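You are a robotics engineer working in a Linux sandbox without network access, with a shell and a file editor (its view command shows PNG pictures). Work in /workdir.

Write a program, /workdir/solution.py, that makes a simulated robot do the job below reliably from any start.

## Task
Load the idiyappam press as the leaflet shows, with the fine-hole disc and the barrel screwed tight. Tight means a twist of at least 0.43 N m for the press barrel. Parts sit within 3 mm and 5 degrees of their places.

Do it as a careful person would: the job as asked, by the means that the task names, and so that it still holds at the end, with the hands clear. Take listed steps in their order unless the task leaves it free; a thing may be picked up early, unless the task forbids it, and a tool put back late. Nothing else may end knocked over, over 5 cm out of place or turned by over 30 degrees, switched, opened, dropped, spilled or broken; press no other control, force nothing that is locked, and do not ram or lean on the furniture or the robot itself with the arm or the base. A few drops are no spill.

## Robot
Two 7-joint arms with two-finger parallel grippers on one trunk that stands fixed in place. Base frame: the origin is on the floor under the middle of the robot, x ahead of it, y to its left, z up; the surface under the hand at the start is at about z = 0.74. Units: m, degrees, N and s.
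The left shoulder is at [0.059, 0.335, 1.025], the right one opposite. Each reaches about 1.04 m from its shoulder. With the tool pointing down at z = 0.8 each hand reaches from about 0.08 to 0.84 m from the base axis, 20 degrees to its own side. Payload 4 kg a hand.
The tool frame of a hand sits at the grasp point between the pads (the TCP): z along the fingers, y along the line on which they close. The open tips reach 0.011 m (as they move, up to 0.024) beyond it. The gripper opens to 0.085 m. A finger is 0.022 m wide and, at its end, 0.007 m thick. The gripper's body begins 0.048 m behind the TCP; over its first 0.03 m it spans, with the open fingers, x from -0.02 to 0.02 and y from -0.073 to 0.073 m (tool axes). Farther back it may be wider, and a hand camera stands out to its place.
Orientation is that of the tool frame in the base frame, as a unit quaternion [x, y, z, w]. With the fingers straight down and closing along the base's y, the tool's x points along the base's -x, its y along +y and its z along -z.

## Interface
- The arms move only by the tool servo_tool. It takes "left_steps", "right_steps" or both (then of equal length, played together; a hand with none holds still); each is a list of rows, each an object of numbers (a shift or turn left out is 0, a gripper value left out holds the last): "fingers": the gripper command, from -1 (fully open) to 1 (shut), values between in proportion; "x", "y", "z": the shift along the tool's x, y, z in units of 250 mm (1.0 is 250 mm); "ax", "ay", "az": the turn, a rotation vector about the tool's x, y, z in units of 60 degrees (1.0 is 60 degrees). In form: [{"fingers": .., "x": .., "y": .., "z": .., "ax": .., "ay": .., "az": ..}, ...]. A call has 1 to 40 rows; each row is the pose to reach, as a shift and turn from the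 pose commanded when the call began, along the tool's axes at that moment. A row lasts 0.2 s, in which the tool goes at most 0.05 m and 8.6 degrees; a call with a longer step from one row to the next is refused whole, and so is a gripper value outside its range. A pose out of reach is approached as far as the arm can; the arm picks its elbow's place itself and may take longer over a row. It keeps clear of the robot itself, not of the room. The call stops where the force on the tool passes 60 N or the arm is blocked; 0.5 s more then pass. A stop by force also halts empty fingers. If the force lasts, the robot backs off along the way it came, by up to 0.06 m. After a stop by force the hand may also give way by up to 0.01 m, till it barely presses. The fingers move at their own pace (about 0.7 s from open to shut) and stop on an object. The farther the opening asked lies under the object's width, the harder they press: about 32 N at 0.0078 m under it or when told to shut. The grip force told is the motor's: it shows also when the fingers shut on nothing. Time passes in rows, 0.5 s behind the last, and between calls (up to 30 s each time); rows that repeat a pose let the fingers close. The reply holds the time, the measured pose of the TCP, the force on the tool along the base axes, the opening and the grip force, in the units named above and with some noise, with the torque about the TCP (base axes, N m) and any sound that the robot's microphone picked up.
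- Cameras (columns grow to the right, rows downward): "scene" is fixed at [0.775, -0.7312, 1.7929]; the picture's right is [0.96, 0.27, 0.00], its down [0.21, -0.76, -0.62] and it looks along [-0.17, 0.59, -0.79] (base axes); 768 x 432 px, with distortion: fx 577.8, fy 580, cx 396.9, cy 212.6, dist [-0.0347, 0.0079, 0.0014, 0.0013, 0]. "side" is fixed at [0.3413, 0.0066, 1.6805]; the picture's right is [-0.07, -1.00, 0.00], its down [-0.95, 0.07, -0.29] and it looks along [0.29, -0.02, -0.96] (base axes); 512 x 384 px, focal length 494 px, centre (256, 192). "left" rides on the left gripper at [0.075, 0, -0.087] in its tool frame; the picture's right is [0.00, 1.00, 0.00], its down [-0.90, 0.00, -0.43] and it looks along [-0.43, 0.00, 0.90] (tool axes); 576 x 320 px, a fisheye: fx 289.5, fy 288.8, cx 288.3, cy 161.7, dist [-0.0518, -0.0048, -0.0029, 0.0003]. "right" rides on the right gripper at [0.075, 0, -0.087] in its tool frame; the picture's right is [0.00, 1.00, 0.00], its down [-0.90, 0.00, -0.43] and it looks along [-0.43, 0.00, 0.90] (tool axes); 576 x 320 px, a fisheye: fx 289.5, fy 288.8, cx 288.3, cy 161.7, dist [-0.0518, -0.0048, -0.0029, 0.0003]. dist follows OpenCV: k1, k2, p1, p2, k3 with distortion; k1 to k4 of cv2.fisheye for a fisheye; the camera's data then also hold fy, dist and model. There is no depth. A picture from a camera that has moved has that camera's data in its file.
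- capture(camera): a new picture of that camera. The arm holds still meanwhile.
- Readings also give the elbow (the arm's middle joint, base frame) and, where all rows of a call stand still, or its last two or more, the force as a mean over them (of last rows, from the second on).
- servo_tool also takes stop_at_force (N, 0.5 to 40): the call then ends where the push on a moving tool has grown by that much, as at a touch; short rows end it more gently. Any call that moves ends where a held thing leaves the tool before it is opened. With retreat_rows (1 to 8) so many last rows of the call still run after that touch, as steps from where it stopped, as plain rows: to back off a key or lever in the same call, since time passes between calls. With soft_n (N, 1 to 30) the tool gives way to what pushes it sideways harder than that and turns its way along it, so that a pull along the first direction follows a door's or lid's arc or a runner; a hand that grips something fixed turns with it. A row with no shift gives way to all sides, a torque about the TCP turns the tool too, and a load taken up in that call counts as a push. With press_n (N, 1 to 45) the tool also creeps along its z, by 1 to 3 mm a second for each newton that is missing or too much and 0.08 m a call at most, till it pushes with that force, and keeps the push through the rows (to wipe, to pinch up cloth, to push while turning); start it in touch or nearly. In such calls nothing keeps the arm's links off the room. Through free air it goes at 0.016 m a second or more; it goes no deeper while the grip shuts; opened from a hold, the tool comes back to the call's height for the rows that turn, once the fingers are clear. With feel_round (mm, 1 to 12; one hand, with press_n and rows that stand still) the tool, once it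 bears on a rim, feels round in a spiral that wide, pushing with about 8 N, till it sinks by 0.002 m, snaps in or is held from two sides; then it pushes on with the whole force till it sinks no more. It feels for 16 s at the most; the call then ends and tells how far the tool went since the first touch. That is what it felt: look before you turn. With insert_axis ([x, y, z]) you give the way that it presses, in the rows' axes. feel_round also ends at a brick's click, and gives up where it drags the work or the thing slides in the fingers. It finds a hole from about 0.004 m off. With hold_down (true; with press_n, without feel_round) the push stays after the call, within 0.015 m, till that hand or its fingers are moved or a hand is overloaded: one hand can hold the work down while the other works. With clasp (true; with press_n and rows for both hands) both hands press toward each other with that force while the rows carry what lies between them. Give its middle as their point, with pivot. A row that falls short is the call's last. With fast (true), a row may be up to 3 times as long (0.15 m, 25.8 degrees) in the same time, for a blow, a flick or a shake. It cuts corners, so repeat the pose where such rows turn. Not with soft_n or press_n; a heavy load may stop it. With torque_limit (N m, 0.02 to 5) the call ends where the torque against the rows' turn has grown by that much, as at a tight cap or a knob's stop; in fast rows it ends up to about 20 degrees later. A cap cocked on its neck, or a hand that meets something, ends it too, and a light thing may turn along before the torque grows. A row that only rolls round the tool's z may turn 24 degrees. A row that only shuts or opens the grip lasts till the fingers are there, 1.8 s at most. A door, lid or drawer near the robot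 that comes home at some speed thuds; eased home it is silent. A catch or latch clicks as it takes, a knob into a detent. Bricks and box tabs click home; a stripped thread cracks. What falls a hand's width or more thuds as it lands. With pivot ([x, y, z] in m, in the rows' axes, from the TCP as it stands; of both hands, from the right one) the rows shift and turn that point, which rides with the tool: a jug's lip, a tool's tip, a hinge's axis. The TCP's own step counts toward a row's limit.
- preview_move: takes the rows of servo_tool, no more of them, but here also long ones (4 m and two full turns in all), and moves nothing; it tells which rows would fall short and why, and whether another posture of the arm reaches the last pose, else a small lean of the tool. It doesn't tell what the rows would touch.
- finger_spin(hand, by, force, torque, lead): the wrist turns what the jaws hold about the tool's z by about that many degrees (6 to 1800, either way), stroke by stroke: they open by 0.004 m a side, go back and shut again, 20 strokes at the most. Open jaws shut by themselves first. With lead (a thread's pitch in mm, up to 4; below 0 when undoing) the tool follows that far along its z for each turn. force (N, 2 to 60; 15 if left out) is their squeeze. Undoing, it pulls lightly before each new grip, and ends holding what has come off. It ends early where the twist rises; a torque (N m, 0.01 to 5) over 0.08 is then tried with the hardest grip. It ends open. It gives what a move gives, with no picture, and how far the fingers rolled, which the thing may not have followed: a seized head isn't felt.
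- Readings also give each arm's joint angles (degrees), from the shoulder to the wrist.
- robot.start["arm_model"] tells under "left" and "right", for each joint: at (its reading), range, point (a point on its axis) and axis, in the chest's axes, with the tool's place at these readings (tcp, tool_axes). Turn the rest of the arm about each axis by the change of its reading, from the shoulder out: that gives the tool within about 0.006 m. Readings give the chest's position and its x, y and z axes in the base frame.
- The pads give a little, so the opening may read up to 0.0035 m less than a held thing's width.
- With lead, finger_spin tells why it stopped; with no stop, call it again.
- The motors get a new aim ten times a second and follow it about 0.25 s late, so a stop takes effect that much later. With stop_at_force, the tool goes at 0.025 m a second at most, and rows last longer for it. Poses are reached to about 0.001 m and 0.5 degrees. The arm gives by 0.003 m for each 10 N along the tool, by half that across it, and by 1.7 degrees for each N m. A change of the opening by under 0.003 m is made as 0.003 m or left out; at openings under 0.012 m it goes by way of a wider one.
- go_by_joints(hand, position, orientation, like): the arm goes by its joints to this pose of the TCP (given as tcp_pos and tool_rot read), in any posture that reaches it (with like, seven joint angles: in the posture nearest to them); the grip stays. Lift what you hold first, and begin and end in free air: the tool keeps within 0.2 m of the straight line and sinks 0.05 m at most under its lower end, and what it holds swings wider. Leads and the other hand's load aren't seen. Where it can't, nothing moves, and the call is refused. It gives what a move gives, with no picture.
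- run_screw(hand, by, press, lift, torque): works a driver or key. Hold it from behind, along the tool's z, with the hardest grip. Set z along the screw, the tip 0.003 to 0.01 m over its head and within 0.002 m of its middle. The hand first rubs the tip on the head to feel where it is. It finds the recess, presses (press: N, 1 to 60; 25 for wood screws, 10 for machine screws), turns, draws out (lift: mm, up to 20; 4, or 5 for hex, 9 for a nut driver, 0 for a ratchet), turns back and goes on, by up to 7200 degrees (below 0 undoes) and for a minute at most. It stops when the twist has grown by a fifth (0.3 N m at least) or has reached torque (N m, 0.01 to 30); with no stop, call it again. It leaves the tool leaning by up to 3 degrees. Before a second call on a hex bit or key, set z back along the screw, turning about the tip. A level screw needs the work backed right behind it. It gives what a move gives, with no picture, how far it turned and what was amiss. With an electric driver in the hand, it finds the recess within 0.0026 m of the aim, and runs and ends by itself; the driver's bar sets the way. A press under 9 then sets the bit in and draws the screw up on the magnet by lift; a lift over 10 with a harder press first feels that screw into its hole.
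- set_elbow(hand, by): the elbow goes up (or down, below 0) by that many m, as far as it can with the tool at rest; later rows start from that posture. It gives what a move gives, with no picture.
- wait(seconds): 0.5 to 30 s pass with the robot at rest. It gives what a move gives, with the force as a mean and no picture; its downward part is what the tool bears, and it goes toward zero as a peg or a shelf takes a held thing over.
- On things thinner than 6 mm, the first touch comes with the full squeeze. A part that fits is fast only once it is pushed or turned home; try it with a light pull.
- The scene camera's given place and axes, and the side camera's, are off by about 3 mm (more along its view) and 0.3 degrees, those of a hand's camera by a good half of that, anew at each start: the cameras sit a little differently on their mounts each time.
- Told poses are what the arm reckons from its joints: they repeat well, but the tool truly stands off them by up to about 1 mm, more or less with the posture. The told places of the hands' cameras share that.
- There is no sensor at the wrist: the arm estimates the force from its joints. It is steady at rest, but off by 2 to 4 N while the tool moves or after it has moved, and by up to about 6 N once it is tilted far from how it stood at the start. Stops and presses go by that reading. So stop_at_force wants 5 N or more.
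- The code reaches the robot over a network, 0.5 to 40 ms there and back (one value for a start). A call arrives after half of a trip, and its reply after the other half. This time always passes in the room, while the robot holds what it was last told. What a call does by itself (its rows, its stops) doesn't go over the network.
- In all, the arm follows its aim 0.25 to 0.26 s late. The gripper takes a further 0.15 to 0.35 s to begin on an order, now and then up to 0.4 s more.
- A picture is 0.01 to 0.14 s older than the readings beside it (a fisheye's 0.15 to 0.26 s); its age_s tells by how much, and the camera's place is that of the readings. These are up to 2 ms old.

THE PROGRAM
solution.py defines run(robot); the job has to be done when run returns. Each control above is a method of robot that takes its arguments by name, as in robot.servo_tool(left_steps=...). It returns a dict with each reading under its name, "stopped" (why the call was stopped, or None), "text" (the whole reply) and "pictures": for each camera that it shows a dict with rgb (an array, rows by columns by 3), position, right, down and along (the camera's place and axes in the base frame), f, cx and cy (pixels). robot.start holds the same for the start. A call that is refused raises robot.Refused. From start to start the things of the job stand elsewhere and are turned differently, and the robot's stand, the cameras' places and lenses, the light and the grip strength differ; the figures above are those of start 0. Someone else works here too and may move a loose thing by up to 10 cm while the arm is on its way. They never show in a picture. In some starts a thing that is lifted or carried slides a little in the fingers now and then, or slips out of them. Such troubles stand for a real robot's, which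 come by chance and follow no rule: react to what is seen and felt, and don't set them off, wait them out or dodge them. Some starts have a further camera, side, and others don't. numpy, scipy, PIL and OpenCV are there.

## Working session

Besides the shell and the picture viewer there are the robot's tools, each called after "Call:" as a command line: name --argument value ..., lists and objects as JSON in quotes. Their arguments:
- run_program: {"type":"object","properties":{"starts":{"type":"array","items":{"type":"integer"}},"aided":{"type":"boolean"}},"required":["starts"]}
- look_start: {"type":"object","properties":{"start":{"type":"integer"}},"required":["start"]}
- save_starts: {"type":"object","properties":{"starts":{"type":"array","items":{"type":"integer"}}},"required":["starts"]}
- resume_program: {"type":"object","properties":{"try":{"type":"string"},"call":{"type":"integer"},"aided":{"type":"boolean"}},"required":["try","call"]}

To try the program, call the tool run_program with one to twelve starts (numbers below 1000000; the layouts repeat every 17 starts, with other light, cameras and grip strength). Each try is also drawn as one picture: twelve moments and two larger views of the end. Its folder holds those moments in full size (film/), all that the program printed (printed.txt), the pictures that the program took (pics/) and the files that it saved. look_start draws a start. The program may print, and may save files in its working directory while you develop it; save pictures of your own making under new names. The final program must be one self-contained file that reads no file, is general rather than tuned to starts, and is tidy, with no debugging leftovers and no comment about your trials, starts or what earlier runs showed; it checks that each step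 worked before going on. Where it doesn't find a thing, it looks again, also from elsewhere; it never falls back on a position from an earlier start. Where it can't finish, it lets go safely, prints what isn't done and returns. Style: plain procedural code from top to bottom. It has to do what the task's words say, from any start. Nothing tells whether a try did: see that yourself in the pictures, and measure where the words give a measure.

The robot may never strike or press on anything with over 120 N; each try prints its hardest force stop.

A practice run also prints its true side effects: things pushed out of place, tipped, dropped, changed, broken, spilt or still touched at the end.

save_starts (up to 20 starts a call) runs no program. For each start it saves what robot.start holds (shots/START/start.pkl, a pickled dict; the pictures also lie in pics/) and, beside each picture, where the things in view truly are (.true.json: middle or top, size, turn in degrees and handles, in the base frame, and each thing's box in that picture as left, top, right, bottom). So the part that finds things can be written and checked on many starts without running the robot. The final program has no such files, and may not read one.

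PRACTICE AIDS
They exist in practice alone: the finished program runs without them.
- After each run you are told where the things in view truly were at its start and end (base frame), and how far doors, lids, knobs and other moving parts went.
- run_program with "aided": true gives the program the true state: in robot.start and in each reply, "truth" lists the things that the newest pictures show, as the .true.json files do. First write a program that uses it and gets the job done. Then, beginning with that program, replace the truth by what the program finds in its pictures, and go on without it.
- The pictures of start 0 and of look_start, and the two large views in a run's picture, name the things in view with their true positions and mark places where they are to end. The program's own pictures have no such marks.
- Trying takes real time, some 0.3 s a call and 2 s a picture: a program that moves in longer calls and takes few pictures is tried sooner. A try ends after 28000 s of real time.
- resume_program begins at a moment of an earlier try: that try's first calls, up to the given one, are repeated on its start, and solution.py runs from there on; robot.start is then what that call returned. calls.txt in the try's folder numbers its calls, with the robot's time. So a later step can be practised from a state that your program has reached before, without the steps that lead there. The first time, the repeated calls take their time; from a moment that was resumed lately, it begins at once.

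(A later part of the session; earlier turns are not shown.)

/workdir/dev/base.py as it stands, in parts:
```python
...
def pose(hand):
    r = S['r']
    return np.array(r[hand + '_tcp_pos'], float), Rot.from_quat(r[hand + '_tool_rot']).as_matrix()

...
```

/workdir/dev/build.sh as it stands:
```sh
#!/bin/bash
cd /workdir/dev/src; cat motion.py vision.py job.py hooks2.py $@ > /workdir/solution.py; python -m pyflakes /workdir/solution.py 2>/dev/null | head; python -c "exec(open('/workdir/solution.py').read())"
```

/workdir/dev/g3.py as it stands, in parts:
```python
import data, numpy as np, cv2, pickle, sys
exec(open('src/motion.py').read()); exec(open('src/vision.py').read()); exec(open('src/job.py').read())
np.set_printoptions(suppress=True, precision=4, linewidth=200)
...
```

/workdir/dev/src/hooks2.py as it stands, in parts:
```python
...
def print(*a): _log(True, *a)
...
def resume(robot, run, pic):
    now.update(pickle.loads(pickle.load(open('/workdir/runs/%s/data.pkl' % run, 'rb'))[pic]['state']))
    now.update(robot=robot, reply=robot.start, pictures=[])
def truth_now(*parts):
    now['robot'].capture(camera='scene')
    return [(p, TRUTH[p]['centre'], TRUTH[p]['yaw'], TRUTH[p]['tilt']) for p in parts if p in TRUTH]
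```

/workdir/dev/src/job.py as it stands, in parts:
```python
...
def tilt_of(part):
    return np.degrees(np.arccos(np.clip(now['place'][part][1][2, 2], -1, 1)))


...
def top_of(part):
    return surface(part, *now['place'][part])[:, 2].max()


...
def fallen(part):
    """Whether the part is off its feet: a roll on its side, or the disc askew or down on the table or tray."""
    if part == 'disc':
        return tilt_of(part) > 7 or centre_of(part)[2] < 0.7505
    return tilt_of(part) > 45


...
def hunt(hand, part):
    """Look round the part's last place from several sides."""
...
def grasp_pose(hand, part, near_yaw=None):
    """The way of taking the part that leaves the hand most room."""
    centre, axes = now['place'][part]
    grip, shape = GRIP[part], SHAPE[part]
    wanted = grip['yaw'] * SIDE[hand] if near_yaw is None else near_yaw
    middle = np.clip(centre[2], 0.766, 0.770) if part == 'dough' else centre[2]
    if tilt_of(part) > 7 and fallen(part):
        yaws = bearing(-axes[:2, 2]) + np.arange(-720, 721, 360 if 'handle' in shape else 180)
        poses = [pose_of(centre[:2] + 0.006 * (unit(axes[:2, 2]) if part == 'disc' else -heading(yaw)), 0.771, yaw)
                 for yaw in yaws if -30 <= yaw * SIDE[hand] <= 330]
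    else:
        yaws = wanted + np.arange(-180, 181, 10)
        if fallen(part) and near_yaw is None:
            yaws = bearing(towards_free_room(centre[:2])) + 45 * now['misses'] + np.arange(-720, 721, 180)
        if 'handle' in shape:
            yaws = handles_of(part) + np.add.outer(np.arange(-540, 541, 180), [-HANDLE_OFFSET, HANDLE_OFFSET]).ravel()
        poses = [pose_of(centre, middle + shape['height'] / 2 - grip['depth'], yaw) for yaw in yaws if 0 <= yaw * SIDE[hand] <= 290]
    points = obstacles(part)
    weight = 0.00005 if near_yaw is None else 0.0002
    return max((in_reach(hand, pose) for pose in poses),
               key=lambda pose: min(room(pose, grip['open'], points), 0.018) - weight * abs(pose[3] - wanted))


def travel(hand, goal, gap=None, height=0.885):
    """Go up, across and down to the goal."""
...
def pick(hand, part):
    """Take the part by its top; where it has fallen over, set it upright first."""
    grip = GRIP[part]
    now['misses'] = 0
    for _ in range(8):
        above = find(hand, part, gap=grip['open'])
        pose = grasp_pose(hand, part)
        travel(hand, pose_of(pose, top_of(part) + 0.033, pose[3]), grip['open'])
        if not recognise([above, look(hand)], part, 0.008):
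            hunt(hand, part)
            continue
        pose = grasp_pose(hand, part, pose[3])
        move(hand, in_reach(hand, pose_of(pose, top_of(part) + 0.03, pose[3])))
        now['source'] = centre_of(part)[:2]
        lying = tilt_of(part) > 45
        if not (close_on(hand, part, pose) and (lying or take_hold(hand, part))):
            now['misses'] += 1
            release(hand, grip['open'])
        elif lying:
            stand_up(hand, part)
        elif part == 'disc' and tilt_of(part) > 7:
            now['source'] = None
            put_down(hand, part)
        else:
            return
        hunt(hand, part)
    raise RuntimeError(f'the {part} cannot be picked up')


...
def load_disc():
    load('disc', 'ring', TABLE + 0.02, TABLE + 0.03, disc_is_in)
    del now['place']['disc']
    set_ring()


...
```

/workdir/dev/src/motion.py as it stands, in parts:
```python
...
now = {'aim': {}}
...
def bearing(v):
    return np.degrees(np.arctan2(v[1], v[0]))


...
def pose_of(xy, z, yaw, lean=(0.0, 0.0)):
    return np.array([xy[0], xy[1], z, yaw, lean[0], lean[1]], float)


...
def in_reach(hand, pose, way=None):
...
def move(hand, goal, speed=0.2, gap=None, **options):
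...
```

View /workdir/runs/052_start165/film.png

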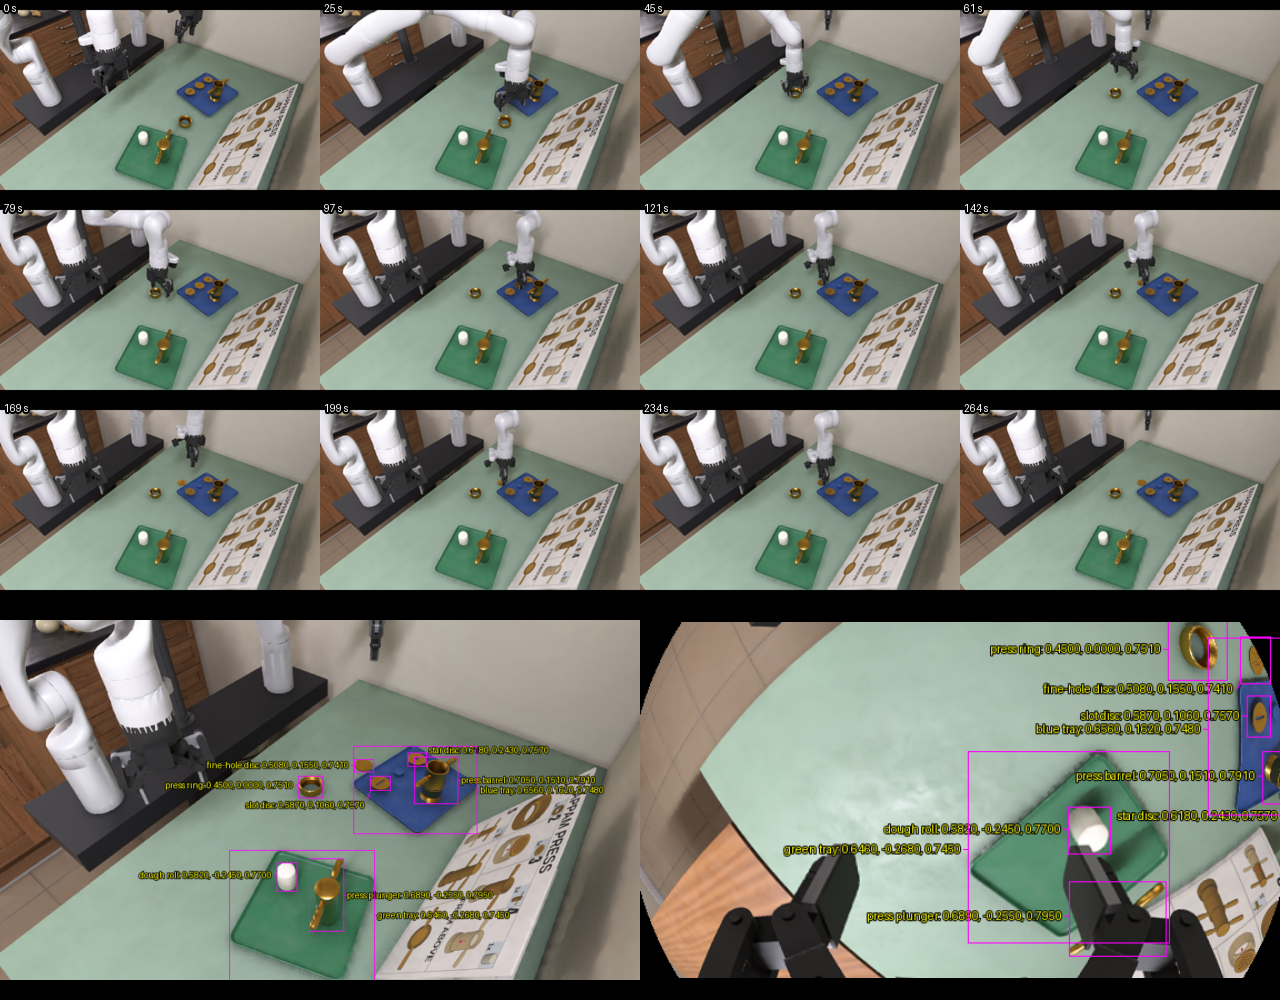

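```bash
cd /workdir/dev; python - <<'E'
s=open('src/job.py').read()
s=s.replace("""    if tilt_of(part) > 7 and fallen(part):
        yaws = bearing(-axes""","""    if fallen(part) and tilt_of(part) > 7 + 4 * now['misses']:
        yaws = bearing(-axes""")
s=s.replace("""        if fallen(part) and near_yaw is None:
""","""        if fallen(part):
""")
s=s.replace("""        pose = grasp_pose(hand, part, pose[3])
        move(hand, in_reach(hand, pose_of(pose, top_of(part) + 0.03, pose[3])))
""","""        pose = grasp_pose(hand, part, pose[3])
        if fallen(part) and abs(pose[3] - now['aim'][hand][3]) > 15:
            travel(hand, pose_of(pose, top_of(part) + 0.033, pose[3]))
        move(hand, in_reach(hand, pose_of(pose, top_of(part) + 0.03, pose[3])))
""")
open('src/job.py','w').write(s)
E
cat > src/exp2.py <<'E'

def experiment(robot):
    resume(robot, '052_start165', 31)
    hunt('left', 'disc')
    load_disc()
    print(truth_now('disc', 'ring'))
E
./build.sh exp2.py; diff src/job.py src/job_052.py; sed -n 92,96p ../runs/052_start165/calls.txt | cut -c1-150
```

```text
239c239
<     if fallen(part) and tilt_of(part) > 7 + 4 * now['misses']:
---
>     if tilt_of(part) > 7 and fallen(part):
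245c245
<         if fallen(part):
---
>         if fallen(part) and near_yaw is None:
364,365d363
<         if fallen(part) and abs(pose[3] - now['aim'][hand][3]) > 15:
<             travel(hand, pose_of(pose, top_of(part) + 0.033, pose[3]))
92 109.1 s capture
93 110.5 s servo_tool
94 110.6 s capture
95 112.6 s servo_tool
96 112.6 s capture
```

Call:
resume_program --try "052_start165" --call 94 --aided true

```text
start 165: the program ran to its end; ended at 154 s after 40 calls; force stops 0; side effects: none; picture: runs/053_start165/film.png
truly, at the start (base frame, m): press ring middle [0.665, -0.065, 0.751], turned -92.0 degrees; fine-hole disc middle [0.602, 0.174, 0.757], turned -103.0 degrees; dough roll middle [0.582, -0.245, 0.77], turned -74.0 degrees; press plunger middle [0.689, -0.255, 0.795], turned -74.0 degrees; press barrel middle [0.705, 0.151, 0.791], turned -103.0 degrees; slot disc middle [0.587, 0.106, 0.757], turned -103.0 degrees; star disc middle [0.618, 0.243, 0.757], turned -103.0 degrees; blue tray middle [0.656, 0.162, 0.748], turned -103.0 degrees; green tray middle [0.646, -0.268, 0.745], turned -74.0 degrees
truly, at the end (base frame, m): press ring middle [0.45, 0.0, 0.751], turned -92.0 degrees; fine-hole disc middle [0.45, 0.0, 0.745], turned -169.0 degrees; dough roll middle [0.582, -0.245, 0.77], turned -74.0 degrees; press plunger middle [0.689, -0.255, 0.795], turned -74.0 degrees; press barrel middle [0.705, 0.151, 0.791], turned -103.0 degrees; slot disc middle [0.587, 0.106, 0.757], turned -103.0 degrees; blue tray middle [0.656, 0.162, 0.748], turned -103.0 degrees; star disc middle [0.618, 0.243, 0.757], turned -103.0 degrees; green tray middle [0.646, -0.268, 0.745], turned -74.0 degrees
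 110.6 call 0 hunt left disc from experiment
 124.6 call 14 pinch_up_disc left from close_on<pick<load<load_disc
[('disc', [0.45, 0.0, 0.745], -169.0, 0), ('ring', [0.45, 0.0, 0.751], -92.0, 0)]
END 154 s, 40 calls, 11 pictures
```

```bash
cd /workdir/dev; ./build.sh; cp src/job.py src/job_054.py
```

```text
(no output)
```

Call:
run_program --starts '[170,171,172,173,174,175,176,177,178,179,180,181]' --aided true

```text
start 170: the program ran to its end; ended at 664 s after 495 calls; force stops 0; side effects: none; picture: runs/054_start170/film.png
truly, at the start (base frame, m): press ring middle [0.661, 0.002, 0.751], turned -84.0 degrees; fine-hole disc middle [0.603, 0.219, 0.757], turned -95.0 degrees; dough roll middle [0.621, -0.192, 0.77], turned -91.0 degrees; press plunger middle [0.72, -0.233, 0.795], turned -91.0 degrees; press barrel middle [0.707, 0.21, 0.791], turned -95.0 degrees; star disc middle [0.609, 0.289, 0.757], turned -95.0 degrees; slot disc middle [0.597, 0.149, 0.757], turned -95.0 degrees; blue tray middle [0.657, 0.214, 0.748], turned -95.0 degrees; green tray middle [0.675, -0.232, 0.745], turned -91.0 degrees
truly, at the end (base frame, m): press ring middle [0.455, 0.002, 0.751], turned 155.0 degrees; fine-hole disc middle [0.455, 0.001, 0.745], turned -128.0 degrees; dough roll middle [0.455, 0.003, 0.772], turned -93.0 degrees; press plunger middle [0.455, 0.002, 0.849], turned -54.0 degrees; press barrel middle [0.455, 0.002, 0.794], turned 125.0 degrees; star disc middle [0.609, 0.289, 0.757], turned -95.0 degrees; slot disc middle [0.597, 0.149, 0.757], turned -95.0 degrees; blue tray middle [0.657, 0.214, 0.748], turned -95.0 degrees; green tray middle [0.675, -0.232, 0.745], turned -91.0 degrees
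  31.7 call 18 hunt left ring from pick<set_ring
!117 l shift_held<carry<bring_over<insert stopped in row 3 (left hand): the held thing left the tool; the comman []
LOST 33 disc gap 0.0439 {'centre': [0.477, 0.115, 0.741], 'tilt': 0}
 116.9 call 97 put_down left disc from load<load_disc
 120.1 call 99 hunt left disc from load<load_disc
 139.3 call 116 pinch_up_disc left from close_on<pick<load<load_disc
!150 l shift_held<carry<bring_over<insert stopped in row 5 (left hand): the held thing left the tool; the comman []
LOST 39 disc gap 0.0445 {'centre': [0.477, 0.116, 0.741], 'tilt': 0}
 149.6 call 124 put_down left disc from load<load_disc
 152.8 call 126 hunt left disc from load<load_disc
 171.2 call 142 pinch_up_disc left from close_on<pick<load<load_disc
!182 l shift_held<carry<bring_over<insert stopped in row 4 (left hand): the held thing left the tool; the comman []
LOST 45 disc gap 0.0439 {'centre': [0.477, 0.11, 0.741], 'tilt': 0}
 181.5 call 150 put_down left disc from load<load_disc
 184.7 call 152 hunt left disc from load<load_disc
 197.0 call 164 pinch_up_disc left from close_on<pick<load<load_disc
HELD 60 barrel False [0.7074 0.2079 0.7918] err [ 0.4 -1.1  0.8] foot err [ 0.7 -0.9] yaw err 0.6 tilt 0.4/0 m 0.95 off [ 0.6 -0.9 52.6]
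 242.2 call 202 put_down left barrel from load<load_barrel
 251.3 call 209 hunt left barrel from load<load_barrel
TWIST 0.88
The press is loaded.
END 664 s, 495 calls, 121 pictures

start 171: the program ran to its end; ended at 489 s after 361 calls; force stops 0; side effects: none; picture: runs/054_start171/film.png
truly, at the start (base frame, m): press ring middle [0.598, -0.039, 0.751], turned -112.0 degrees; fine-hole disc middle [0.551, 0.213, 0.757], turned -95.0 degrees; dough roll middle [0.561, -0.189, 0.77], turned -102.0 degrees; press plunger middle [0.65, -0.248, 0.795], turned -102.0 degrees; press barrel middle [0.656, 0.203, 0.791], turned -95.0 degrees; slot disc middle [0.545, 0.143, 0.757], turned -95.0 degrees; star disc middle [0.557, 0.282, 0.757], turned -95.0 degrees; green tray middle [0.606, -0.239, 0.745], turned -102.0 degrees; blue tray middle [0.606, 0.208, 0.748], turned -95.0 degrees
truly, at the end (base frame, m): press ring middle [0.454, -0.003, 0.751], turned 114.0 degrees; fine-hole disc middle [0.454, -0.004, 0.745], turned 162.0 degrees; dough roll middle [0.454, -0.002, 0.772], turned -102.0 degrees; press plunger middle [0.453, -0.004, 0.849], turned -55.0 degrees; press barrel middle [0.454, -0.003, 0.794], turned 124.0 degrees; star disc middle [0.558, 0.282, 0.757], turned -95.0 degrees; slot disc middle [0.545, 0.143, 0.757], turned -95.0 degrees; green tray middle [0.606, -0.239, 0.745], turned -102.0 degrees; blue tray middle [0.606, 0.207, 0.748], turned -95.0 degrees
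TWIST 0.99
The press is loaded.
END 489 s, 361 calls, 89 pictures

start 172: the program ran to its end; ended at 493 s after 357 calls; force stops 0; side effects: none; picture: runs/054_start172/film.png
truly, at the start (base frame, m): press ring middle [0.597, 0.052, 0.751], turned -105.0 degrees; fine-hole disc middle [0.566, 0.242, 0.757], turned -91.0 degrees; dough roll middle [0.559, -0.142, 0.77], turned -92.0 degrees; press plunger middle [0.657, -0.186, 0.795], turned -92.0 degrees; press barrel middle [0.671, 0.24, 0.791], turned -91.0 degrees; star disc middle [0.567, 0.312, 0.757], turned -91.0 degrees; slot disc middle [0.564, 0.172, 0.757], turned -91.0 degrees; green tray middle [0.612, -0.184, 0.745], turned -92.0 degrees; blue tray middle [0.621, 0.241, 0.748], turned -91.0 degrees
truly, at the end (base frame, m): press ring middle [0.458, -0.001, 0.751], turned 111.0 degrees; fine-hole disc middle [0.459, 0.0, 0.745], turned 153.0 degrees; dough roll middle [0.458, -0.001, 0.772], turned -93.0 degrees; press plunger middle [0.458, -0.001, 0.849], turned -66.0 degrees; press barrel middle [0.458, -0.001, 0.794], turned 113.0 degrees; star disc middle [0.567, 0.312, 0.757], turned -91.0 degrees; slot disc middle [0.564, 0.172, 0.757], turned -91.0 degrees; blue tray middle [0.621, 0.241, 0.748], turned -91.0 degrees; green tray middle [0.612, -0.184, 0.745], turned -92.0 degrees
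TWIST 0.72
The press is loaded.
END 493 s, 357 calls, 86 pictures

start 173: the program ran to its end; ended at 522 s after 389 calls; force stops 0; side effects: none; picture: runs/054_start173/film.png
truly, at the start (base frame, m): press ring middle [0.652, -0.071, 0.751], turned -88.0 degrees; fine-hole disc middle [0.593, 0.16, 0.757], turned -88.0 degrees; dough roll middle [0.603, -0.259, 0.77], turned -95.0 degrees; press plunger middle [0.699, -0.308, 0.795], turned -95.0 degrees; press barrel middle [0.698, 0.163, 0.791], turned -88.0 degrees; star disc middle [0.59, 0.23, 0.757], turned -88.0 degrees; slot disc middle [0.595, 0.09, 0.757], turned -88.0 degrees; blue tray middle [0.648, 0.162, 0.748], turned -88.0 degrees; green tray middle [0.654, -0.304, 0.745], turned -95.0 degrees
truly, at the end (base frame, m): press ring middle [0.464, -0.009, 0.751], turned 133.0 degrees; fine-hole disc middle [0.464, -0.009, 0.745], turned 155.0 degrees; dough roll middle [0.462, -0.008, 0.772], turned -93.0 degrees; press plunger middle [0.464, -0.008, 0.849], turned -60.0 degrees; press barrel middle [0.464, -0.009, 0.794], turned 118.0 degrees; star disc middle [0.59, 0.23, 0.757], turned -88.0 degrees; green tray middle [0.654, -0.304, 0.745], turned -95.0 degrees; blue tray middle [0.648, 0.162, 0.748], turned -88.0 degrees; slot disc middle [0.595, 0.09, 0.757], turned -88.0 degrees
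  33.6 call 18 hunt right ring from pick<set_ring
TWIST 0.8
The press is loaded.
END 522 s, 389 calls, 100 pictures

start 174: the program ran to its end; ended at 495 s after 358 calls; force stops 0; side effects: none; picture: runs/054_start174/film.png
truly, at the start (base frame, m): press ring middle [0.645, 0.004, 0.751], turned -89.0 degrees; fine-hole disc middle [0.602, 0.178, 0.757], turned -80.0 degrees; dough roll middle [0.603, -0.19, 0.77], turned -88.0 degrees; press plunger middle [0.704, -0.226, 0.795], turned -88.0 degrees; press barrel middle [0.705, 0.196, 0.791], turned -80.0 degrees; star disc middle [0.59, 0.247, 0.757], turned -80.0 degrees; green tray middle [0.659, -0.228, 0.745], turned -88.0 degrees; slot disc middle [0.614, 0.109, 0.757], turned -80.0 degrees; blue tray middle [0.656, 0.187, 0.748], turned -80.0 degrees; leaflet middle [0.904, -0.029, 0.873], turned -88.0 degrees
truly, at the end (base frame, m): press ring middle [0.466, -0.015, 0.751], turned 137.0 degrees; fine-hole disc middle [0.466, -0.015, 0.745], turned 163.0 degrees; dough roll middle [0.465, -0.015, 0.772], turned -96.0 degrees; press plunger middle [0.466, -0.014, 0.849], turned -55.0 degrees; press barrel middle [0.466, -0.015, 0.794], turned 124.0 degrees; star disc middle [0.59, 0.247, 0.757], turned -80.0 degrees; green tray middle [0.659, -0.228, 0.745], turned -88.0 degrees; blue tray middle [0.656, 0.187, 0.748], turned -80.0 degrees; slot disc middle [0.614, 0.109, 0.757], turned -80.0 degrees
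TWIST 0.94
The press is loaded.
END 495 s, 358 calls, 89 pictures

start 175: the program ran to its end; ended at 515 s after 385 calls; force stops 0; side effects: none; picture: runs/054_start175/film.png
truly, at the start (base frame, m): press ring middle [0.645, 0.0, 0.751], turned -82.0 degrees; fine-hole disc middle [0.596, 0.191, 0.757], turned -76.0 degrees; dough roll middle [0.612, -0.196, 0.77], turned -88.0 degrees; press plunger middle [0.714, -0.232, 0.795], turned -88.0 degrees; press barrel middle [0.698, 0.216, 0.791], turned -76.0 degrees; star disc middle [0.579, 0.259, 0.757], turned -76.0 degrees; slot disc middle [0.613, 0.123, 0.757], turned -76.0 degrees; blue tray middle [0.649, 0.204, 0.748], turned -76.0 degrees; green tray middle [0.669, -0.234, 0.745], turned -88.0 degrees
truly, at the end (base frame, m): press ring middle [0.459, -0.004, 0.751], turned -20.0 degrees; fine-hole disc middle [0.46, -0.003, 0.745], turned -11.0 degrees; dough roll middle [0.46, -0.003, 0.772], turned -95.0 degrees; press plunger middle [0.459, -0.004, 0.849], turned -49.0 degrees; press barrel middle [0.459, -0.004, 0.794], turned -50.0 degrees; star disc middle [0.579, 0.259, 0.757], turned -76.0 degrees; blue tray middle [0.649, 0.204, 0.748], turned -76.0 degrees; slot disc middle [0.613, 0.123, 0.757], turned -76.0 degrees; green tray middle [0.669, -0.234, 0.745], turned -88.0 degrees
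  32.0 call 18 hunt left ring from pick<set_ring
TWIST 0.85
The press is loaded.
END 515 s, 385 calls, 96 pictures

start 176: the program ran to its end; ended at 767 s after 595 calls; force stops 0; side effects: none; picture: runs/054_start176/film.png
truly, at the start (base frame, m): press ring middle [0.711, -0.038, 0.751], turned -109.0 degrees; fine-hole disc middle [0.65, 0.216, 0.757], turned -105.0 degrees; dough roll middle [0.667, -0.18, 0.77], turned -93.0 degrees; press plunger middle [0.765, -0.226, 0.795], turned -93.0 degrees; press barrel middle [0.751, 0.189, 0.791], turned -105.0 degrees; slot disc middle [0.631, 0.148, 0.757], turned -105.0 degrees; star disc middle [0.668, 0.284, 0.757], turned -105.0 degrees; green tray middle [0.72, -0.224, 0.745], turned -93.0 degrees; blue tray middle [0.703, 0.202, 0.748], turned -105.0 degrees
truly, at the end (base frame, m): press ring middle [0.455, -0.011, 0.751], turned 112.0 degrees; fine-hole disc middle [0.455, -0.01, 0.745], turned 112.0 degrees; dough roll middle [0.455, -0.011, 0.772], turned -93.0 degrees; press plunger middle [0.456, -0.011, 0.849], turned -60.0 degrees; press barrel middle [0.455, -0.011, 0.794], turned 119.0 degrees; star disc middle [0.668, 0.284, 0.757], turned -105.0 degrees; slot disc middle [0.631, 0.149, 0.757], turned -105.0 degrees; blue tray middle [0.702, 0.202, 0.748], turned -105.0 degrees; green tray middle [0.72, -0.224, 0.745], turned -93.0 degrees
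!107 l shift_held<carry<bring_over<insert stopped in row 4 (left hand): the held thing left the tool; the comman []
LOST 31 disc gap 0.0421 {'centre': [0.575, 0.217, 0.748], 'tilt': 15}
 106.6 call 90 put_down left disc from load<load_disc
 109.5 call 92 hunt left disc from load<load_disc
 122.0 call 104 pinch_up_disc left from close_on<pick<load<load_disc
 134.0 call 110 put_down left disc from pick<load<load_disc
 145.4 call 121 hunt left disc from pick<load<load_disc
 163.1 call 137 pinch_up_disc left from close_on<pick<load<load_disc
!174 l shift_held<carry<bring_over<insert stopped in row 3 (left hand): the held thing left the tool; the comman []
LOST 45 disc gap 0.0421 {'centre': [0.553, 0.243, 0.741], 'tilt': 0}
 173.9 call 145 put_down left disc from load<load_disc
 177.1 call 147 hunt left disc from load<load_disc
 194.9 call 161 pinch_up_disc left from close_on<pick<load<load_disc
!206 l shift_held<carry<bring_over<insert stopped in row 3 (left hand): the held thing left the tool; the comman []
LOST 51 disc gap 0.0348 {'centre': [0.553, 0.244, 0.741], 'tilt': 0}
 205.7 call 169 put_down left disc from load<load_disc
 208.6 call 171 hunt left disc from load<load_disc
 226.1 call 185 pinch_up_disc left from close_on<pick<load<load_disc
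LOST 56 disc gap 0.0483 {'centre': [0.553, 0.243, 0.741], 'tilt': 0}
 240.2 call 194 hunt left disc from pick<load<load_disc
 249.4 call 205 pinch_up_disc left from close_on<pick<load<load_disc
 262.9 call 212 hunt left disc from pick<load<load_disc
 274.0 call 224 pinch_up_disc left from close_on<pick<load<load_disc
 287.0 call 231 hunt left disc from pick<load<load_disc
 300.1 call 244 pinch_up_disc left from close_on<pick<load<load_disc
!317 l shift_held<carry<bring_over<insert stopped in row 2 (left hand): the held thing left the tool; the comman []
LOST 74 disc gap 0.0416 {'centre': [0.483, 0.123, 0.741], 'tilt': 0}
 317.1 call 261 put_down left disc from load<load_disc
 320.0 call 263 hunt left disc from load<load_disc
 332.5 call 276 pinch_up_disc left from close_on<pick<load<load_disc
HELD 89 barrel False [0.7494 0.1895 0.7928] err [-1.6  0.5  1.8] foot err [-1.3  0.6] yaw err 0.2 tilt 0.4/0 m 0.94 off [ 0.1  0.4 50.4]
 376.1 call 315 put_down left barrel from load<load_barrel
 384.6 call 322 hunt left barrel from load<load_barrel
TWIST 0.68
The press is loaded.
END 767 s, 595 calls, 151 pictures

start 177: the program ran to its end; ended at 536 s after 400 calls; force stops 0; side effects: none; picture: runs/054_start177/film.png
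truly, at the start (base frame, m): press ring middle [0.577, -0.037, 0.751], turned -115.0 degrees; fine-hole disc middle [0.556, 0.187, 0.757], turned -87.0 degrees; dough roll middle [0.564, -0.188, 0.77], turned -100.0 degrees; press plunger middle [0.656, -0.244, 0.795], turned -100.0 degrees; press barrel middle [0.66, 0.192, 0.791], turned -87.0 degrees; green tray middle [0.612, -0.237, 0.745], turned -100.0 degrees; slot disc middle [0.559, 0.117, 0.757], turned -87.0 degrees; star disc middle [0.552, 0.257, 0.757], turned -87.0 degrees; blue tray middle [0.61, 0.19, 0.748], turned -87.0 degrees; leaflet middle [0.87, -0.032, 0.873], turned -91.0 degrees
truly, at the end (base frame, m): press ring middle [0.453, -0.006, 0.751], turned 113.0 degrees; fine-hole disc middle [0.453, -0.005, 0.745], turned 174.0 degrees; dough roll middle [0.453, -0.005, 0.772], turned -98.0 degrees; press plunger middle [0.453, -0.006, 0.849], turned -52.0 degrees; press barrel middle [0.453, -0.006, 0.794], turned 128.0 degrees; star disc middle [0.552, 0.257, 0.757], turned -87.0 degrees; green tray middle [0.612, -0.237, 0.745], turned -100.0 degrees; blue tray middle [0.61, 0.19, 0.748], turned -87.0 degrees; slot disc middle [0.559, 0.117, 0.757], turned -87.0 degrees
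  95.0 call 70 hunt left ring from find<calibrate<calibrate<check_cameras
TWIST 1.0
The press is loaded.
END 536 s, 400 calls, 104 pictures

start 178: the program ran to its end; ended at 529 s after 397 calls; force stops 0; side effects: none; picture: runs/054_start178/film.png
truly, at the start (base frame, m): press ring middle [0.66, -0.072, 0.751], turned -95.0 degrees; fine-hole disc middle [0.59, 0.14, 0.757], turned -97.0 degrees; dough roll middle [0.603, -0.249, 0.77], turned -91.0 degrees; press plunger middle [0.702, -0.29, 0.795], turned -91.0 degrees; press barrel middle [0.694, 0.128, 0.791], turned -97.0 degrees; slot disc middle [0.581, 0.071, 0.757], turned -97.0 degrees; star disc middle [0.598, 0.21, 0.757], turned -97.0 degrees; blue tray middle [0.644, 0.134, 0.748], turned -97.0 degrees; green tray middle [0.657, -0.29, 0.745], turned -91.0 degrees
truly, at the end (base frame, m): press ring middle [0.452, 0.005, 0.751], turned -43.0 degrees; fine-hole disc middle [0.452, 0.004, 0.745], turned -88.0 degrees; dough roll middle [0.452, 0.005, 0.772], turned -93.0 degrees; press plunger middle [0.451, 0.005, 0.849], turned -53.0 degrees; press barrel middle [0.452, 0.005, 0.794], turned -54.0 degrees; star disc middle [0.598, 0.21, 0.757], turned -97.0 degrees; green tray middle [0.657, -0.29, 0.745], turned -91.0 degrees; slot disc middle [0.581, 0.071, 0.757], turned -97.0 degrees; blue tray middle [0.644, 0.134, 0.748], turned -97.0 degrees
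  31.9 call 18 hunt right ring from pick<set_ring
TWIST 0.88
The press is loaded.
END 530 s, 397 calls, 102 pictures

start 179: the program ran to its end; ended at 499 s after 365 calls; force stops 0; side effects: none; picture: runs/054_start179/film.png
truly, at the start (base frame, m): press ring middle [0.652, 0.045, 0.751], turned -77.0 degrees; fine-hole disc middle [0.608, 0.253, 0.757], turned -86.0 degrees; dough roll middle [0.612, -0.15, 0.77], turned -102.0 degrees; press plunger middle [0.702, -0.209, 0.795], turned -102.0 degrees; press barrel middle [0.712, 0.261, 0.791], turned -86.0 degrees; star disc middle [0.602, 0.323, 0.757], turned -86.0 degrees; slot disc middle [0.613, 0.183, 0.757], turned -86.0 degrees; blue tray middle [0.662, 0.257, 0.748], turned -86.0 degrees; green tray middle [0.658, -0.2, 0.745], turned -102.0 degrees
truly, at the end (base frame, m): press ring middle [0.457, -0.006, 0.751], turned 142.0 degrees; fine-hole disc middle [0.458, -0.006, 0.745], turned 155.0 degrees; dough roll middle [0.456, -0.005, 0.772], turned -100.0 degrees; press plunger middle [0.457, -0.006, 0.849], turned -63.0 degrees; press barrel middle [0.457, -0.006, 0.794], turned 116.0 degrees; star disc middle [0.602, 0.323, 0.757], turned -86.0 degrees; slot disc middle [0.613, 0.183, 0.757], turned -86.0 degrees; blue tray middle [0.662, 0.257, 0.748], turned -86.0 degrees; green tray middle [0.658, -0.2, 0.745], turned -101.0 degrees
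TWIST 0.8
The press is loaded.
END 499 s, 365 calls, 90 pictures

start 180: the program ran to its end; ended at 506 s after 380 calls; force stops 0; side effects: none; picture: runs/054_start180/film.png
truly, at the start (base frame, m): press ring middle [0.696, -0.036, 0.751], turned -84.0 degrees; fine-hole disc middle [0.658, 0.185, 0.757], turned -83.0 degrees; dough roll middle [0.668, -0.196, 0.77], turned -91.0 degrees; press plunger middle [0.767, -0.237, 0.795], turned -91.0 degrees; press barrel middle [0.762, 0.198, 0.791], turned -83.0 degrees; star disc middle [0.649, 0.254, 0.757], turned -83.0 degrees; slot disc middle [0.666, 0.115, 0.757], turned -83.0 degrees; blue tray middle [0.712, 0.192, 0.748], turned -83.0 degrees; green tray middle [0.722, -0.236, 0.745], turned -91.0 degrees
truly, at the end (base frame, m): press ring middle [0.455, 0.002, 0.751], turned 137.0 degrees; fine-hole disc middle [0.455, 0.002, 0.745], turned 162.0 degrees; dough roll middle [0.454, 0.003, 0.772], turned -93.0 degrees; press plunger middle [0.455, 0.003, 0.849], turned -61.0 degrees; press barrel middle [0.455, 0.002, 0.794], turned 118.0 degrees; star disc middle [0.649, 0.254, 0.757], turned -83.0 degrees; slot disc middle [0.666, 0.115, 0.757], turned -83.0 degrees; blue tray middle [0.712, 0.192, 0.748], turned -83.0 degrees; green tray middle [0.722, -0.236, 0.745], turned -91.0 degrees
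TWIST 0.96
The press is loaded.
END 506 s, 380 calls, 97 pictures

start 181: the program ran to its end; ended at 500 s after 366 calls; force stops 0; side effects: none; picture: runs/054_start181/film.png
truly, at the start (base frame, m): press ring middle [0.661, -0.079, 0.751], turned -105.0 degrees; fine-hole disc middle [0.6, 0.117, 0.757], turned -77.0 degrees; dough roll middle [0.607, -0.247, 0.77], turned -89.0 degrees; press plunger middle [0.707, -0.285, 0.795], turned -89.0 degrees; press barrel middle [0.702, 0.14, 0.791], turned -77.0 degrees; green tray middle [0.662, -0.286, 0.745], turned -89.0 degrees; star disc middle [0.584, 0.185, 0.757], turned -77.0 degrees; slot disc middle [0.616, 0.048, 0.757], turned -77.0 degrees; blue tray middle [0.653, 0.129, 0.748], turned -77.0 degrees
truly, at the end (base frame, m): press ring middle [0.47, -0.009, 0.751], turned 113.0 degrees; fine-hole disc middle [0.47, -0.009, 0.745], turned 157.0 degrees; dough roll middle [0.469, -0.007, 0.772], turned -97.0 degrees; press plunger middle [0.47, -0.009, 0.849], turned -64.0 degrees; press barrel middle [0.47, -0.009, 0.794], turned 115.0 degrees; star disc middle [0.584, 0.185, 0.757], turned -77.0 degrees; green tray middle [0.662, -0.286, 0.745], turned -89.0 degrees; blue tray middle [0.653, 0.129, 0.748], turned -77.0 degrees; slot disc middle [0.616, 0.048, 0.757], turned -77.0 degrees
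TWIST 1.0
The press is loaded.
END 500 s, 366 calls, 91 pictures
```

```bash
cd /workdir/runs/054_start170; awk '/call 116 pinch/{f=1} /call 126 hunt/{f=0} f' full.txt | cut -c1-200 ; echo; awk '/call 142 pinch/{f=1} /call 152 hunt/{f=0} f' full.txt | cut -c1-200; echo; awk '/call 164 pinch/{f=1} /LOWERED/{f=0} f' full.txt | cut -c1-200 | head -24
```

```text
 139.3 call 116 pinch_up_disc left from close_on<pick<load<load_disc
   140.6 L fingers<pinch_up_disc<close_on<pick [0.4763 0.1149 0.7714] [177.9   0.    0. ] err [-0.2 -0.2  0. ] [0.2 0.2 0.1] gap 0.0561 0.0 F [-1.0, -0.4, 0.4] Mz -0.14 E [ 0.21 -0.03  1.17] [ 69  69 
   144.0 L touch_down<pinch_up_disc<close_on<pick [0.4763 0.1149 0.757 ] [177.9   0.    0. ] err [-0.1 -0.   2.7] [0.2 0.1 0.1] gap 0.0561 0.0 F [-1.4, 0.2, 1.5] Mz 0.04 E [ 0.22 -0.04  1.16] [ 68  70
   145.4 L touch_down<pinch_up_disc<close_on<pick [0.4763 0.1149 0.757 ] [177.9   0.    0. ] err [-0.  -0.   2.7] [0.2 0.1 0.1] gap 0.0561 0.1 F [-1.3, -0.7, 1.3] Mz 0.05 E [ 0.22 -0.04  1.16] [ 68  7
   146.4 L pinch_up_disc<close_on<pick<load [0.4763 0.1149 0.7607] [178.1   0.1   0.1] err [0.3 0.1 0. ] [ 0.   0.1 -0. ] gap 0.0561 0.1 F [-0.6, -1.2, 1.0] Mz -0.02 E [ 0.22 -0.04  1.16] [ 68  70  77
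   147.9 L fingers<pinch_up_disc<close_on<pick [0.4763 0.1149 0.7607] [178.1   0.1   0.1] err [ 0.3 -0.1  0.6] [ 0.   0.1 -0.1] gap 0.049 13.2 F [-1.7, -0.9, 2.2] Mz -0.06 E [ 0.22 -0.04  1.16] [ 68  
PIC 38 call 122 still_held<still_held<take_hold<pick
HELD 38 disc True [0.4763 0.1141 0.7405] err [-0.7 -0.9 -0.5] foot err [-0.7 -0.9] yaw err 0.0 tilt 1.1/0 m 1.00 off [-0.4  0.7 20.8]
   149.6 L shift_held<carry<bring_over<insert [0.4762 0.1148 0.7898] [178.1   1.3  -0.1] err [ 0.2  0.2 -0.5] [ 0.   0.2 -0.4] gap 0.0445 0.0 F [-1.4, -0.3, -1.0] Mz 0.02 E [ 0.2  -0.03  1.19] [ 70  6
PIC 39 call 124 still_held<still_held<shift_held<carry
LOST 39 disc gap 0.0445 {'centre': [0.477, 0.116, 0.741], 'tilt': 0}
 149.6 call 124 put_down left disc from load<load_disc
   151.2 L fingers<release<put_down<load [0.4764 0.115  0.7893] [178.1   1.5  -0.5] err [0. 0. 0.] [ 0.  -0.1  0. ] gap 0.0656 0.0 F [-1.3, -0.3, -1.0] Mz 0.05 E [ 0.2  -0.03  1.19] [ 70  66  80 104 -
   152.8 L release<put_down<load<load_disc [0.4764 0.115  0.8343] [178.1   1.5  -0.5] err [0.1 0.  0. ] [0. 0. 0.] gap 0.0656 0.1 F [0.2, -0.8, -2.1] Mz -0.11 E [ 0.2  -0.02  1.21] [ 71  63  83 102 -6

 171.2 call 142 pinch_up_disc left from close_on<pick<load<load_disc
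   172.7 L fingers<pinch_up_disc<close_on<pick [0.4767 0.1149 0.7719] [178.7   0.    0. ] err [ 0.3  0.3 -0.1] [-0.1  0.  -0. ] gap 0.0564 0.1 F [-1.3, 0.7, 0.5] Mz -0.12 E [ 0.21 -0.03  1.18] [ 68  6
   176.5 L touch_down<pinch_up_disc<close_on<pick [0.4767 0.1149 0.757 ] [178.7   0.    0. ] err [-0.1 -0.2  2.5] [-0.1  0.  -0. ] gap 0.0564 0.2 F [-1.3, 0.0, 2.7] Mz 0.1 E [ 0.22 -0.03  1.17] [ 68  
   177.8 L touch_down<pinch_up_disc<close_on<pick [0.4767 0.1149 0.757 ] [178.7   0.    0. ] err [-0.1 -0.2  2.5] [-0.1  0.  -0. ] gap 0.0564 0.4 F [-1.4, 0.2, 2.7] Mz 0.09 E [ 0.22 -0.03  1.17] [ 68 
   178.8 L pinch_up_disc<close_on<pick<load [0.4766 0.1147 0.7605] [178.6   0.    0. ] err [0.1 0.  0. ] [ 0.  0. -0.] gap 0.0564 0.0 F [-1.4, -0.8, 1.4] Mz 0.09 E [ 0.22 -0.03  1.17] [ 68  69  76 103
   180.3 L fingers<pinch_up_disc<close_on<pick [0.4766 0.1147 0.7605] [178.6   0.    0. ] err [ 0.2 -0.1  0.7] [ 0.  0. -0.] gap 0.049 14.7 F [-1.6, -0.4, 4.3] Mz 0.02 E [ 0.22 -0.03  1.17] [ 68  69  
PIC 44 call 148 still_held<still_held<take_hold<pick
HELD 44 disc True [0.4764 0.114  0.7407] err [-0.6 -0.  -0.3] foot err [-0.6 -0. ] yaw err 0.0 tilt 0.5/0 m 1.00 off [-0.4  0.6 20.5]
   181.5 L shift_held<carry<bring_over<insert [0.4768 0.1146 0.7895] [178.6   0.    0. ] err [ 0.  -0.7 -3.8] [ 0.   0.1 -0.1] gap 0.0439 0.1 F [-2.9, 2.6, 0.5] Mz -0.12 E [ 0.21 -0.03  1.19] [ 68  66
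PIC 45 call 150 still_held<still_held<shift_held<carry
LOST 45 disc gap 0.0439 {'centre': [0.477, 0.11, 0.741], 'tilt': 0}
 181.5 call 150 put_down left disc from load<load_disc
   183.2 L fingers<release<put_down<load [0.4768 0.1139 0.7857] [178.6   0.1  -0.1] err [ 0.  -0.1  0. ] [ 0.  -0.1  0. ] gap 0.0649 0.1 F [-2.9, 2.7, 0.3] Mz -0.11 E [ 0.21 -0.03  1.19] [ 68  66  78 
   184.7 L release<put_down<load<load_disc [0.4768 0.1139 0.8307] [178.6   0.1  -0.1] err [ 0.2 -0.3  0.2] [ 0.  -0.1  0. ] gap 0.0649 0.1 F [-1.1, 0.7, -1.0] Mz -0.18 E [ 0.2  -0.02  1.22] [ 70  62  

 197.0 call 164 pinch_up_disc left from close_on<pick<load<load_disc
   198.5 L fingers<pinch_up_disc<close_on<pick [0.4781 0.1096 0.7712] [13.2  0.   0. ] err [-0.   0.1  0. ] [-0.3 -0.1  0.2] gap 0.0561 0.1 F [-1.9, 2.5, 0.9] Mz -0.12 E [0.33 0.22 1.33] [ 23  43  -8 
   202.2 L touch_down<pinch_up_disc<close_on<pick [0.4781 0.1096 0.757 ] [13.2  0.   0. ] err [ 0.2 -0.2  2.7] [-0.3 -0.1  0.1] gap 0.0561 0.0 F [-1.0, 1.3, 1.6] Mz 0.01 E [0.33 0.22 1.32] [ 23  45  -
   203.7 L touch_down<pinch_up_disc<close_on<pick [0.4781 0.1096 0.757 ] [13.2  0.   0. ] err [ 0.3 -0.5  2.6] [-0.3 -0.1 -0. ] gap 0.0561 0.1 F [-0.6, -0.2, 2.0] Mz -0.04 E [0.33 0.22 1.32] [ 23  45 
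   204.6 L pinch_up_disc<close_on<pick<load [0.4784 0.1091 0.7606] [13.  -0.1 -0. ] err [0.1 0.2 0.1] [0.  0.1 0. ] gap 0.0561 0.1 F [-1.9, 0.2, 1.2] Mz -0.17 E [0.33 0.22 1.32] [ 23  44  -8 101   9  
   206.1 L fingers<pinch_up_disc<close_on<pick [0.4784 0.1091 0.7606] [13.  -0.1 -0. ] err [0.1 0.  0.6] [0.  0.1 0.1] gap 0.049 13.7 F [-1.2, 1.0, 3.9] Mz -0.18 E [0.33 0.22 1.33] [ 23  44  -8 101   
PIC 50 call 170 still_held<still_held<take_hold<pick
HELD 50 disc True [0.4783 0.1084 0.74  ] err [ 0.3 -0.6 -1. ] foot err [ 0.3 -0.6] yaw err 0.0 tilt 1.0/0 m 1.00 off [ 0.4 -0.7 21.2]
   207.8 L shift_held<carry<bring_over<insert [0.4789 0.1092 0.7902] [13.  -0.9 -0.2] err [0.5 0.6 0.1] [ 0.  -0.2  0.1] gap 0.049 13.2 F [-1.6, -0.7, 0.4] Mz -0.11 E [0.32 0.23 1.34] [ 21  42  -9  99
PIC 51 call 172 still_held<still_held<shift_held<carry
HELD 51 disc True [0.479  0.1093 0.7688] err [ 1.  -0.7 -1.2] foot err [ 1.  -0.7] yaw err 0.0 tilt 0.4/1 m 1.00 off [ 0.1 -0.5 21.5]
   209.7 L shift_held<carry<bring_over<insert [0.4725 0.098  0.7905] [46.5 -0.5 -0.5] err [-0.2  0.1  0.3] [ 0.   0.1 -0.2] gap 0.049 13.3 F [-0.6, 0.7, 0.3] Mz -0.11 E [0.3  0.2  1.34] [ 29  41   0 1
PIC 52 call 174 still_held<still_held<shift_held<carry
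HELD 52 disc True [0.4721 0.0969 0.7691] err [ 1.1 -0.1 -1.9] foot err [ 1.1 -0.1] yaw err 0.0 tilt 0.2/1 m 1.00 off [ 0.7 -0.6 21.7]
   211.5 L shift_held<carry<bring_over<insert [0.4658 0.0867 0.7907] [80.  -0.1 -0.9] err [-0.3  0.5 -0.4] [-0.1  0.1  0. ] gap 0.049 12.9 F [-1.1, -0.6, 1.4] Mz -0.04 E [0.29 0.17 1.34] [ 36  40   8 
PIC 53 call 176 still_held<still_held<shift_held<carry
HELD 53 disc True [0.4659 0.0859 0.7692] err [-0.1 -0.1 -0.8] foot err [-0.1 -0. ] yaw err 0.0 tilt 0.4/1 m 1.00 off [ 0.8 -0.5 21.1]
   212.6 L shift_held<bring_over<insert<load [0.4659 0.087  0.7951] [80.  -0.2 -1.2] err [ 0.2  0.4 -0.7] [-0.1  0.2  0.4] gap 0.049 12.9 F [-0.1, 1.1, 0.6] Mz -0.09 E [0.28 0.18 1.35] [ 36  40   8 10
PIC 54 call 178 still_held<still_held<shift_held<bring_over
HELD 54 disc True [0.4664 0.0857 0.773 ] err [ 0.4 -0.3 -1. ] foot err [ 0.4 -0.3] yaw err 0.0 tilt 0.4/1 m 1.00 off [ 1.3 -0.5 21.4]
   213.8 L shift_held<bring_over<insert<load [0.4608 0.0578 0.7954] [80.  -0.2 -1.3] err [-0.2 -0.1  0. ] [-0.1 -0.  -0.1] gap 0.049 12.9 F [-0.7, 1.7, 0.2] Mz -0.06 E [0.28 0.16 1.34] [ 38  41   8  9
PIC 55 call 180 still_held<still_held<shift_held<bring_over
HELD 55 disc True [0.4605 0.0561 0.7742] err [-0.5  0.1 -0.8] foot err [-0.5  0.1] yaw err 0.0 tilt 0.1/1 m 1.00 off [ 1.1 -0.2 21.2]
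SEEN 55 ring 0.012 [0.4514 0.0005 0.751 ] err [-0.6 -1.5  0. ] foot err [-0.6 -1.5] yaw err 0.0 tilt 0.0/0 m 1.00 bring_over<insert<load<load_disc
```

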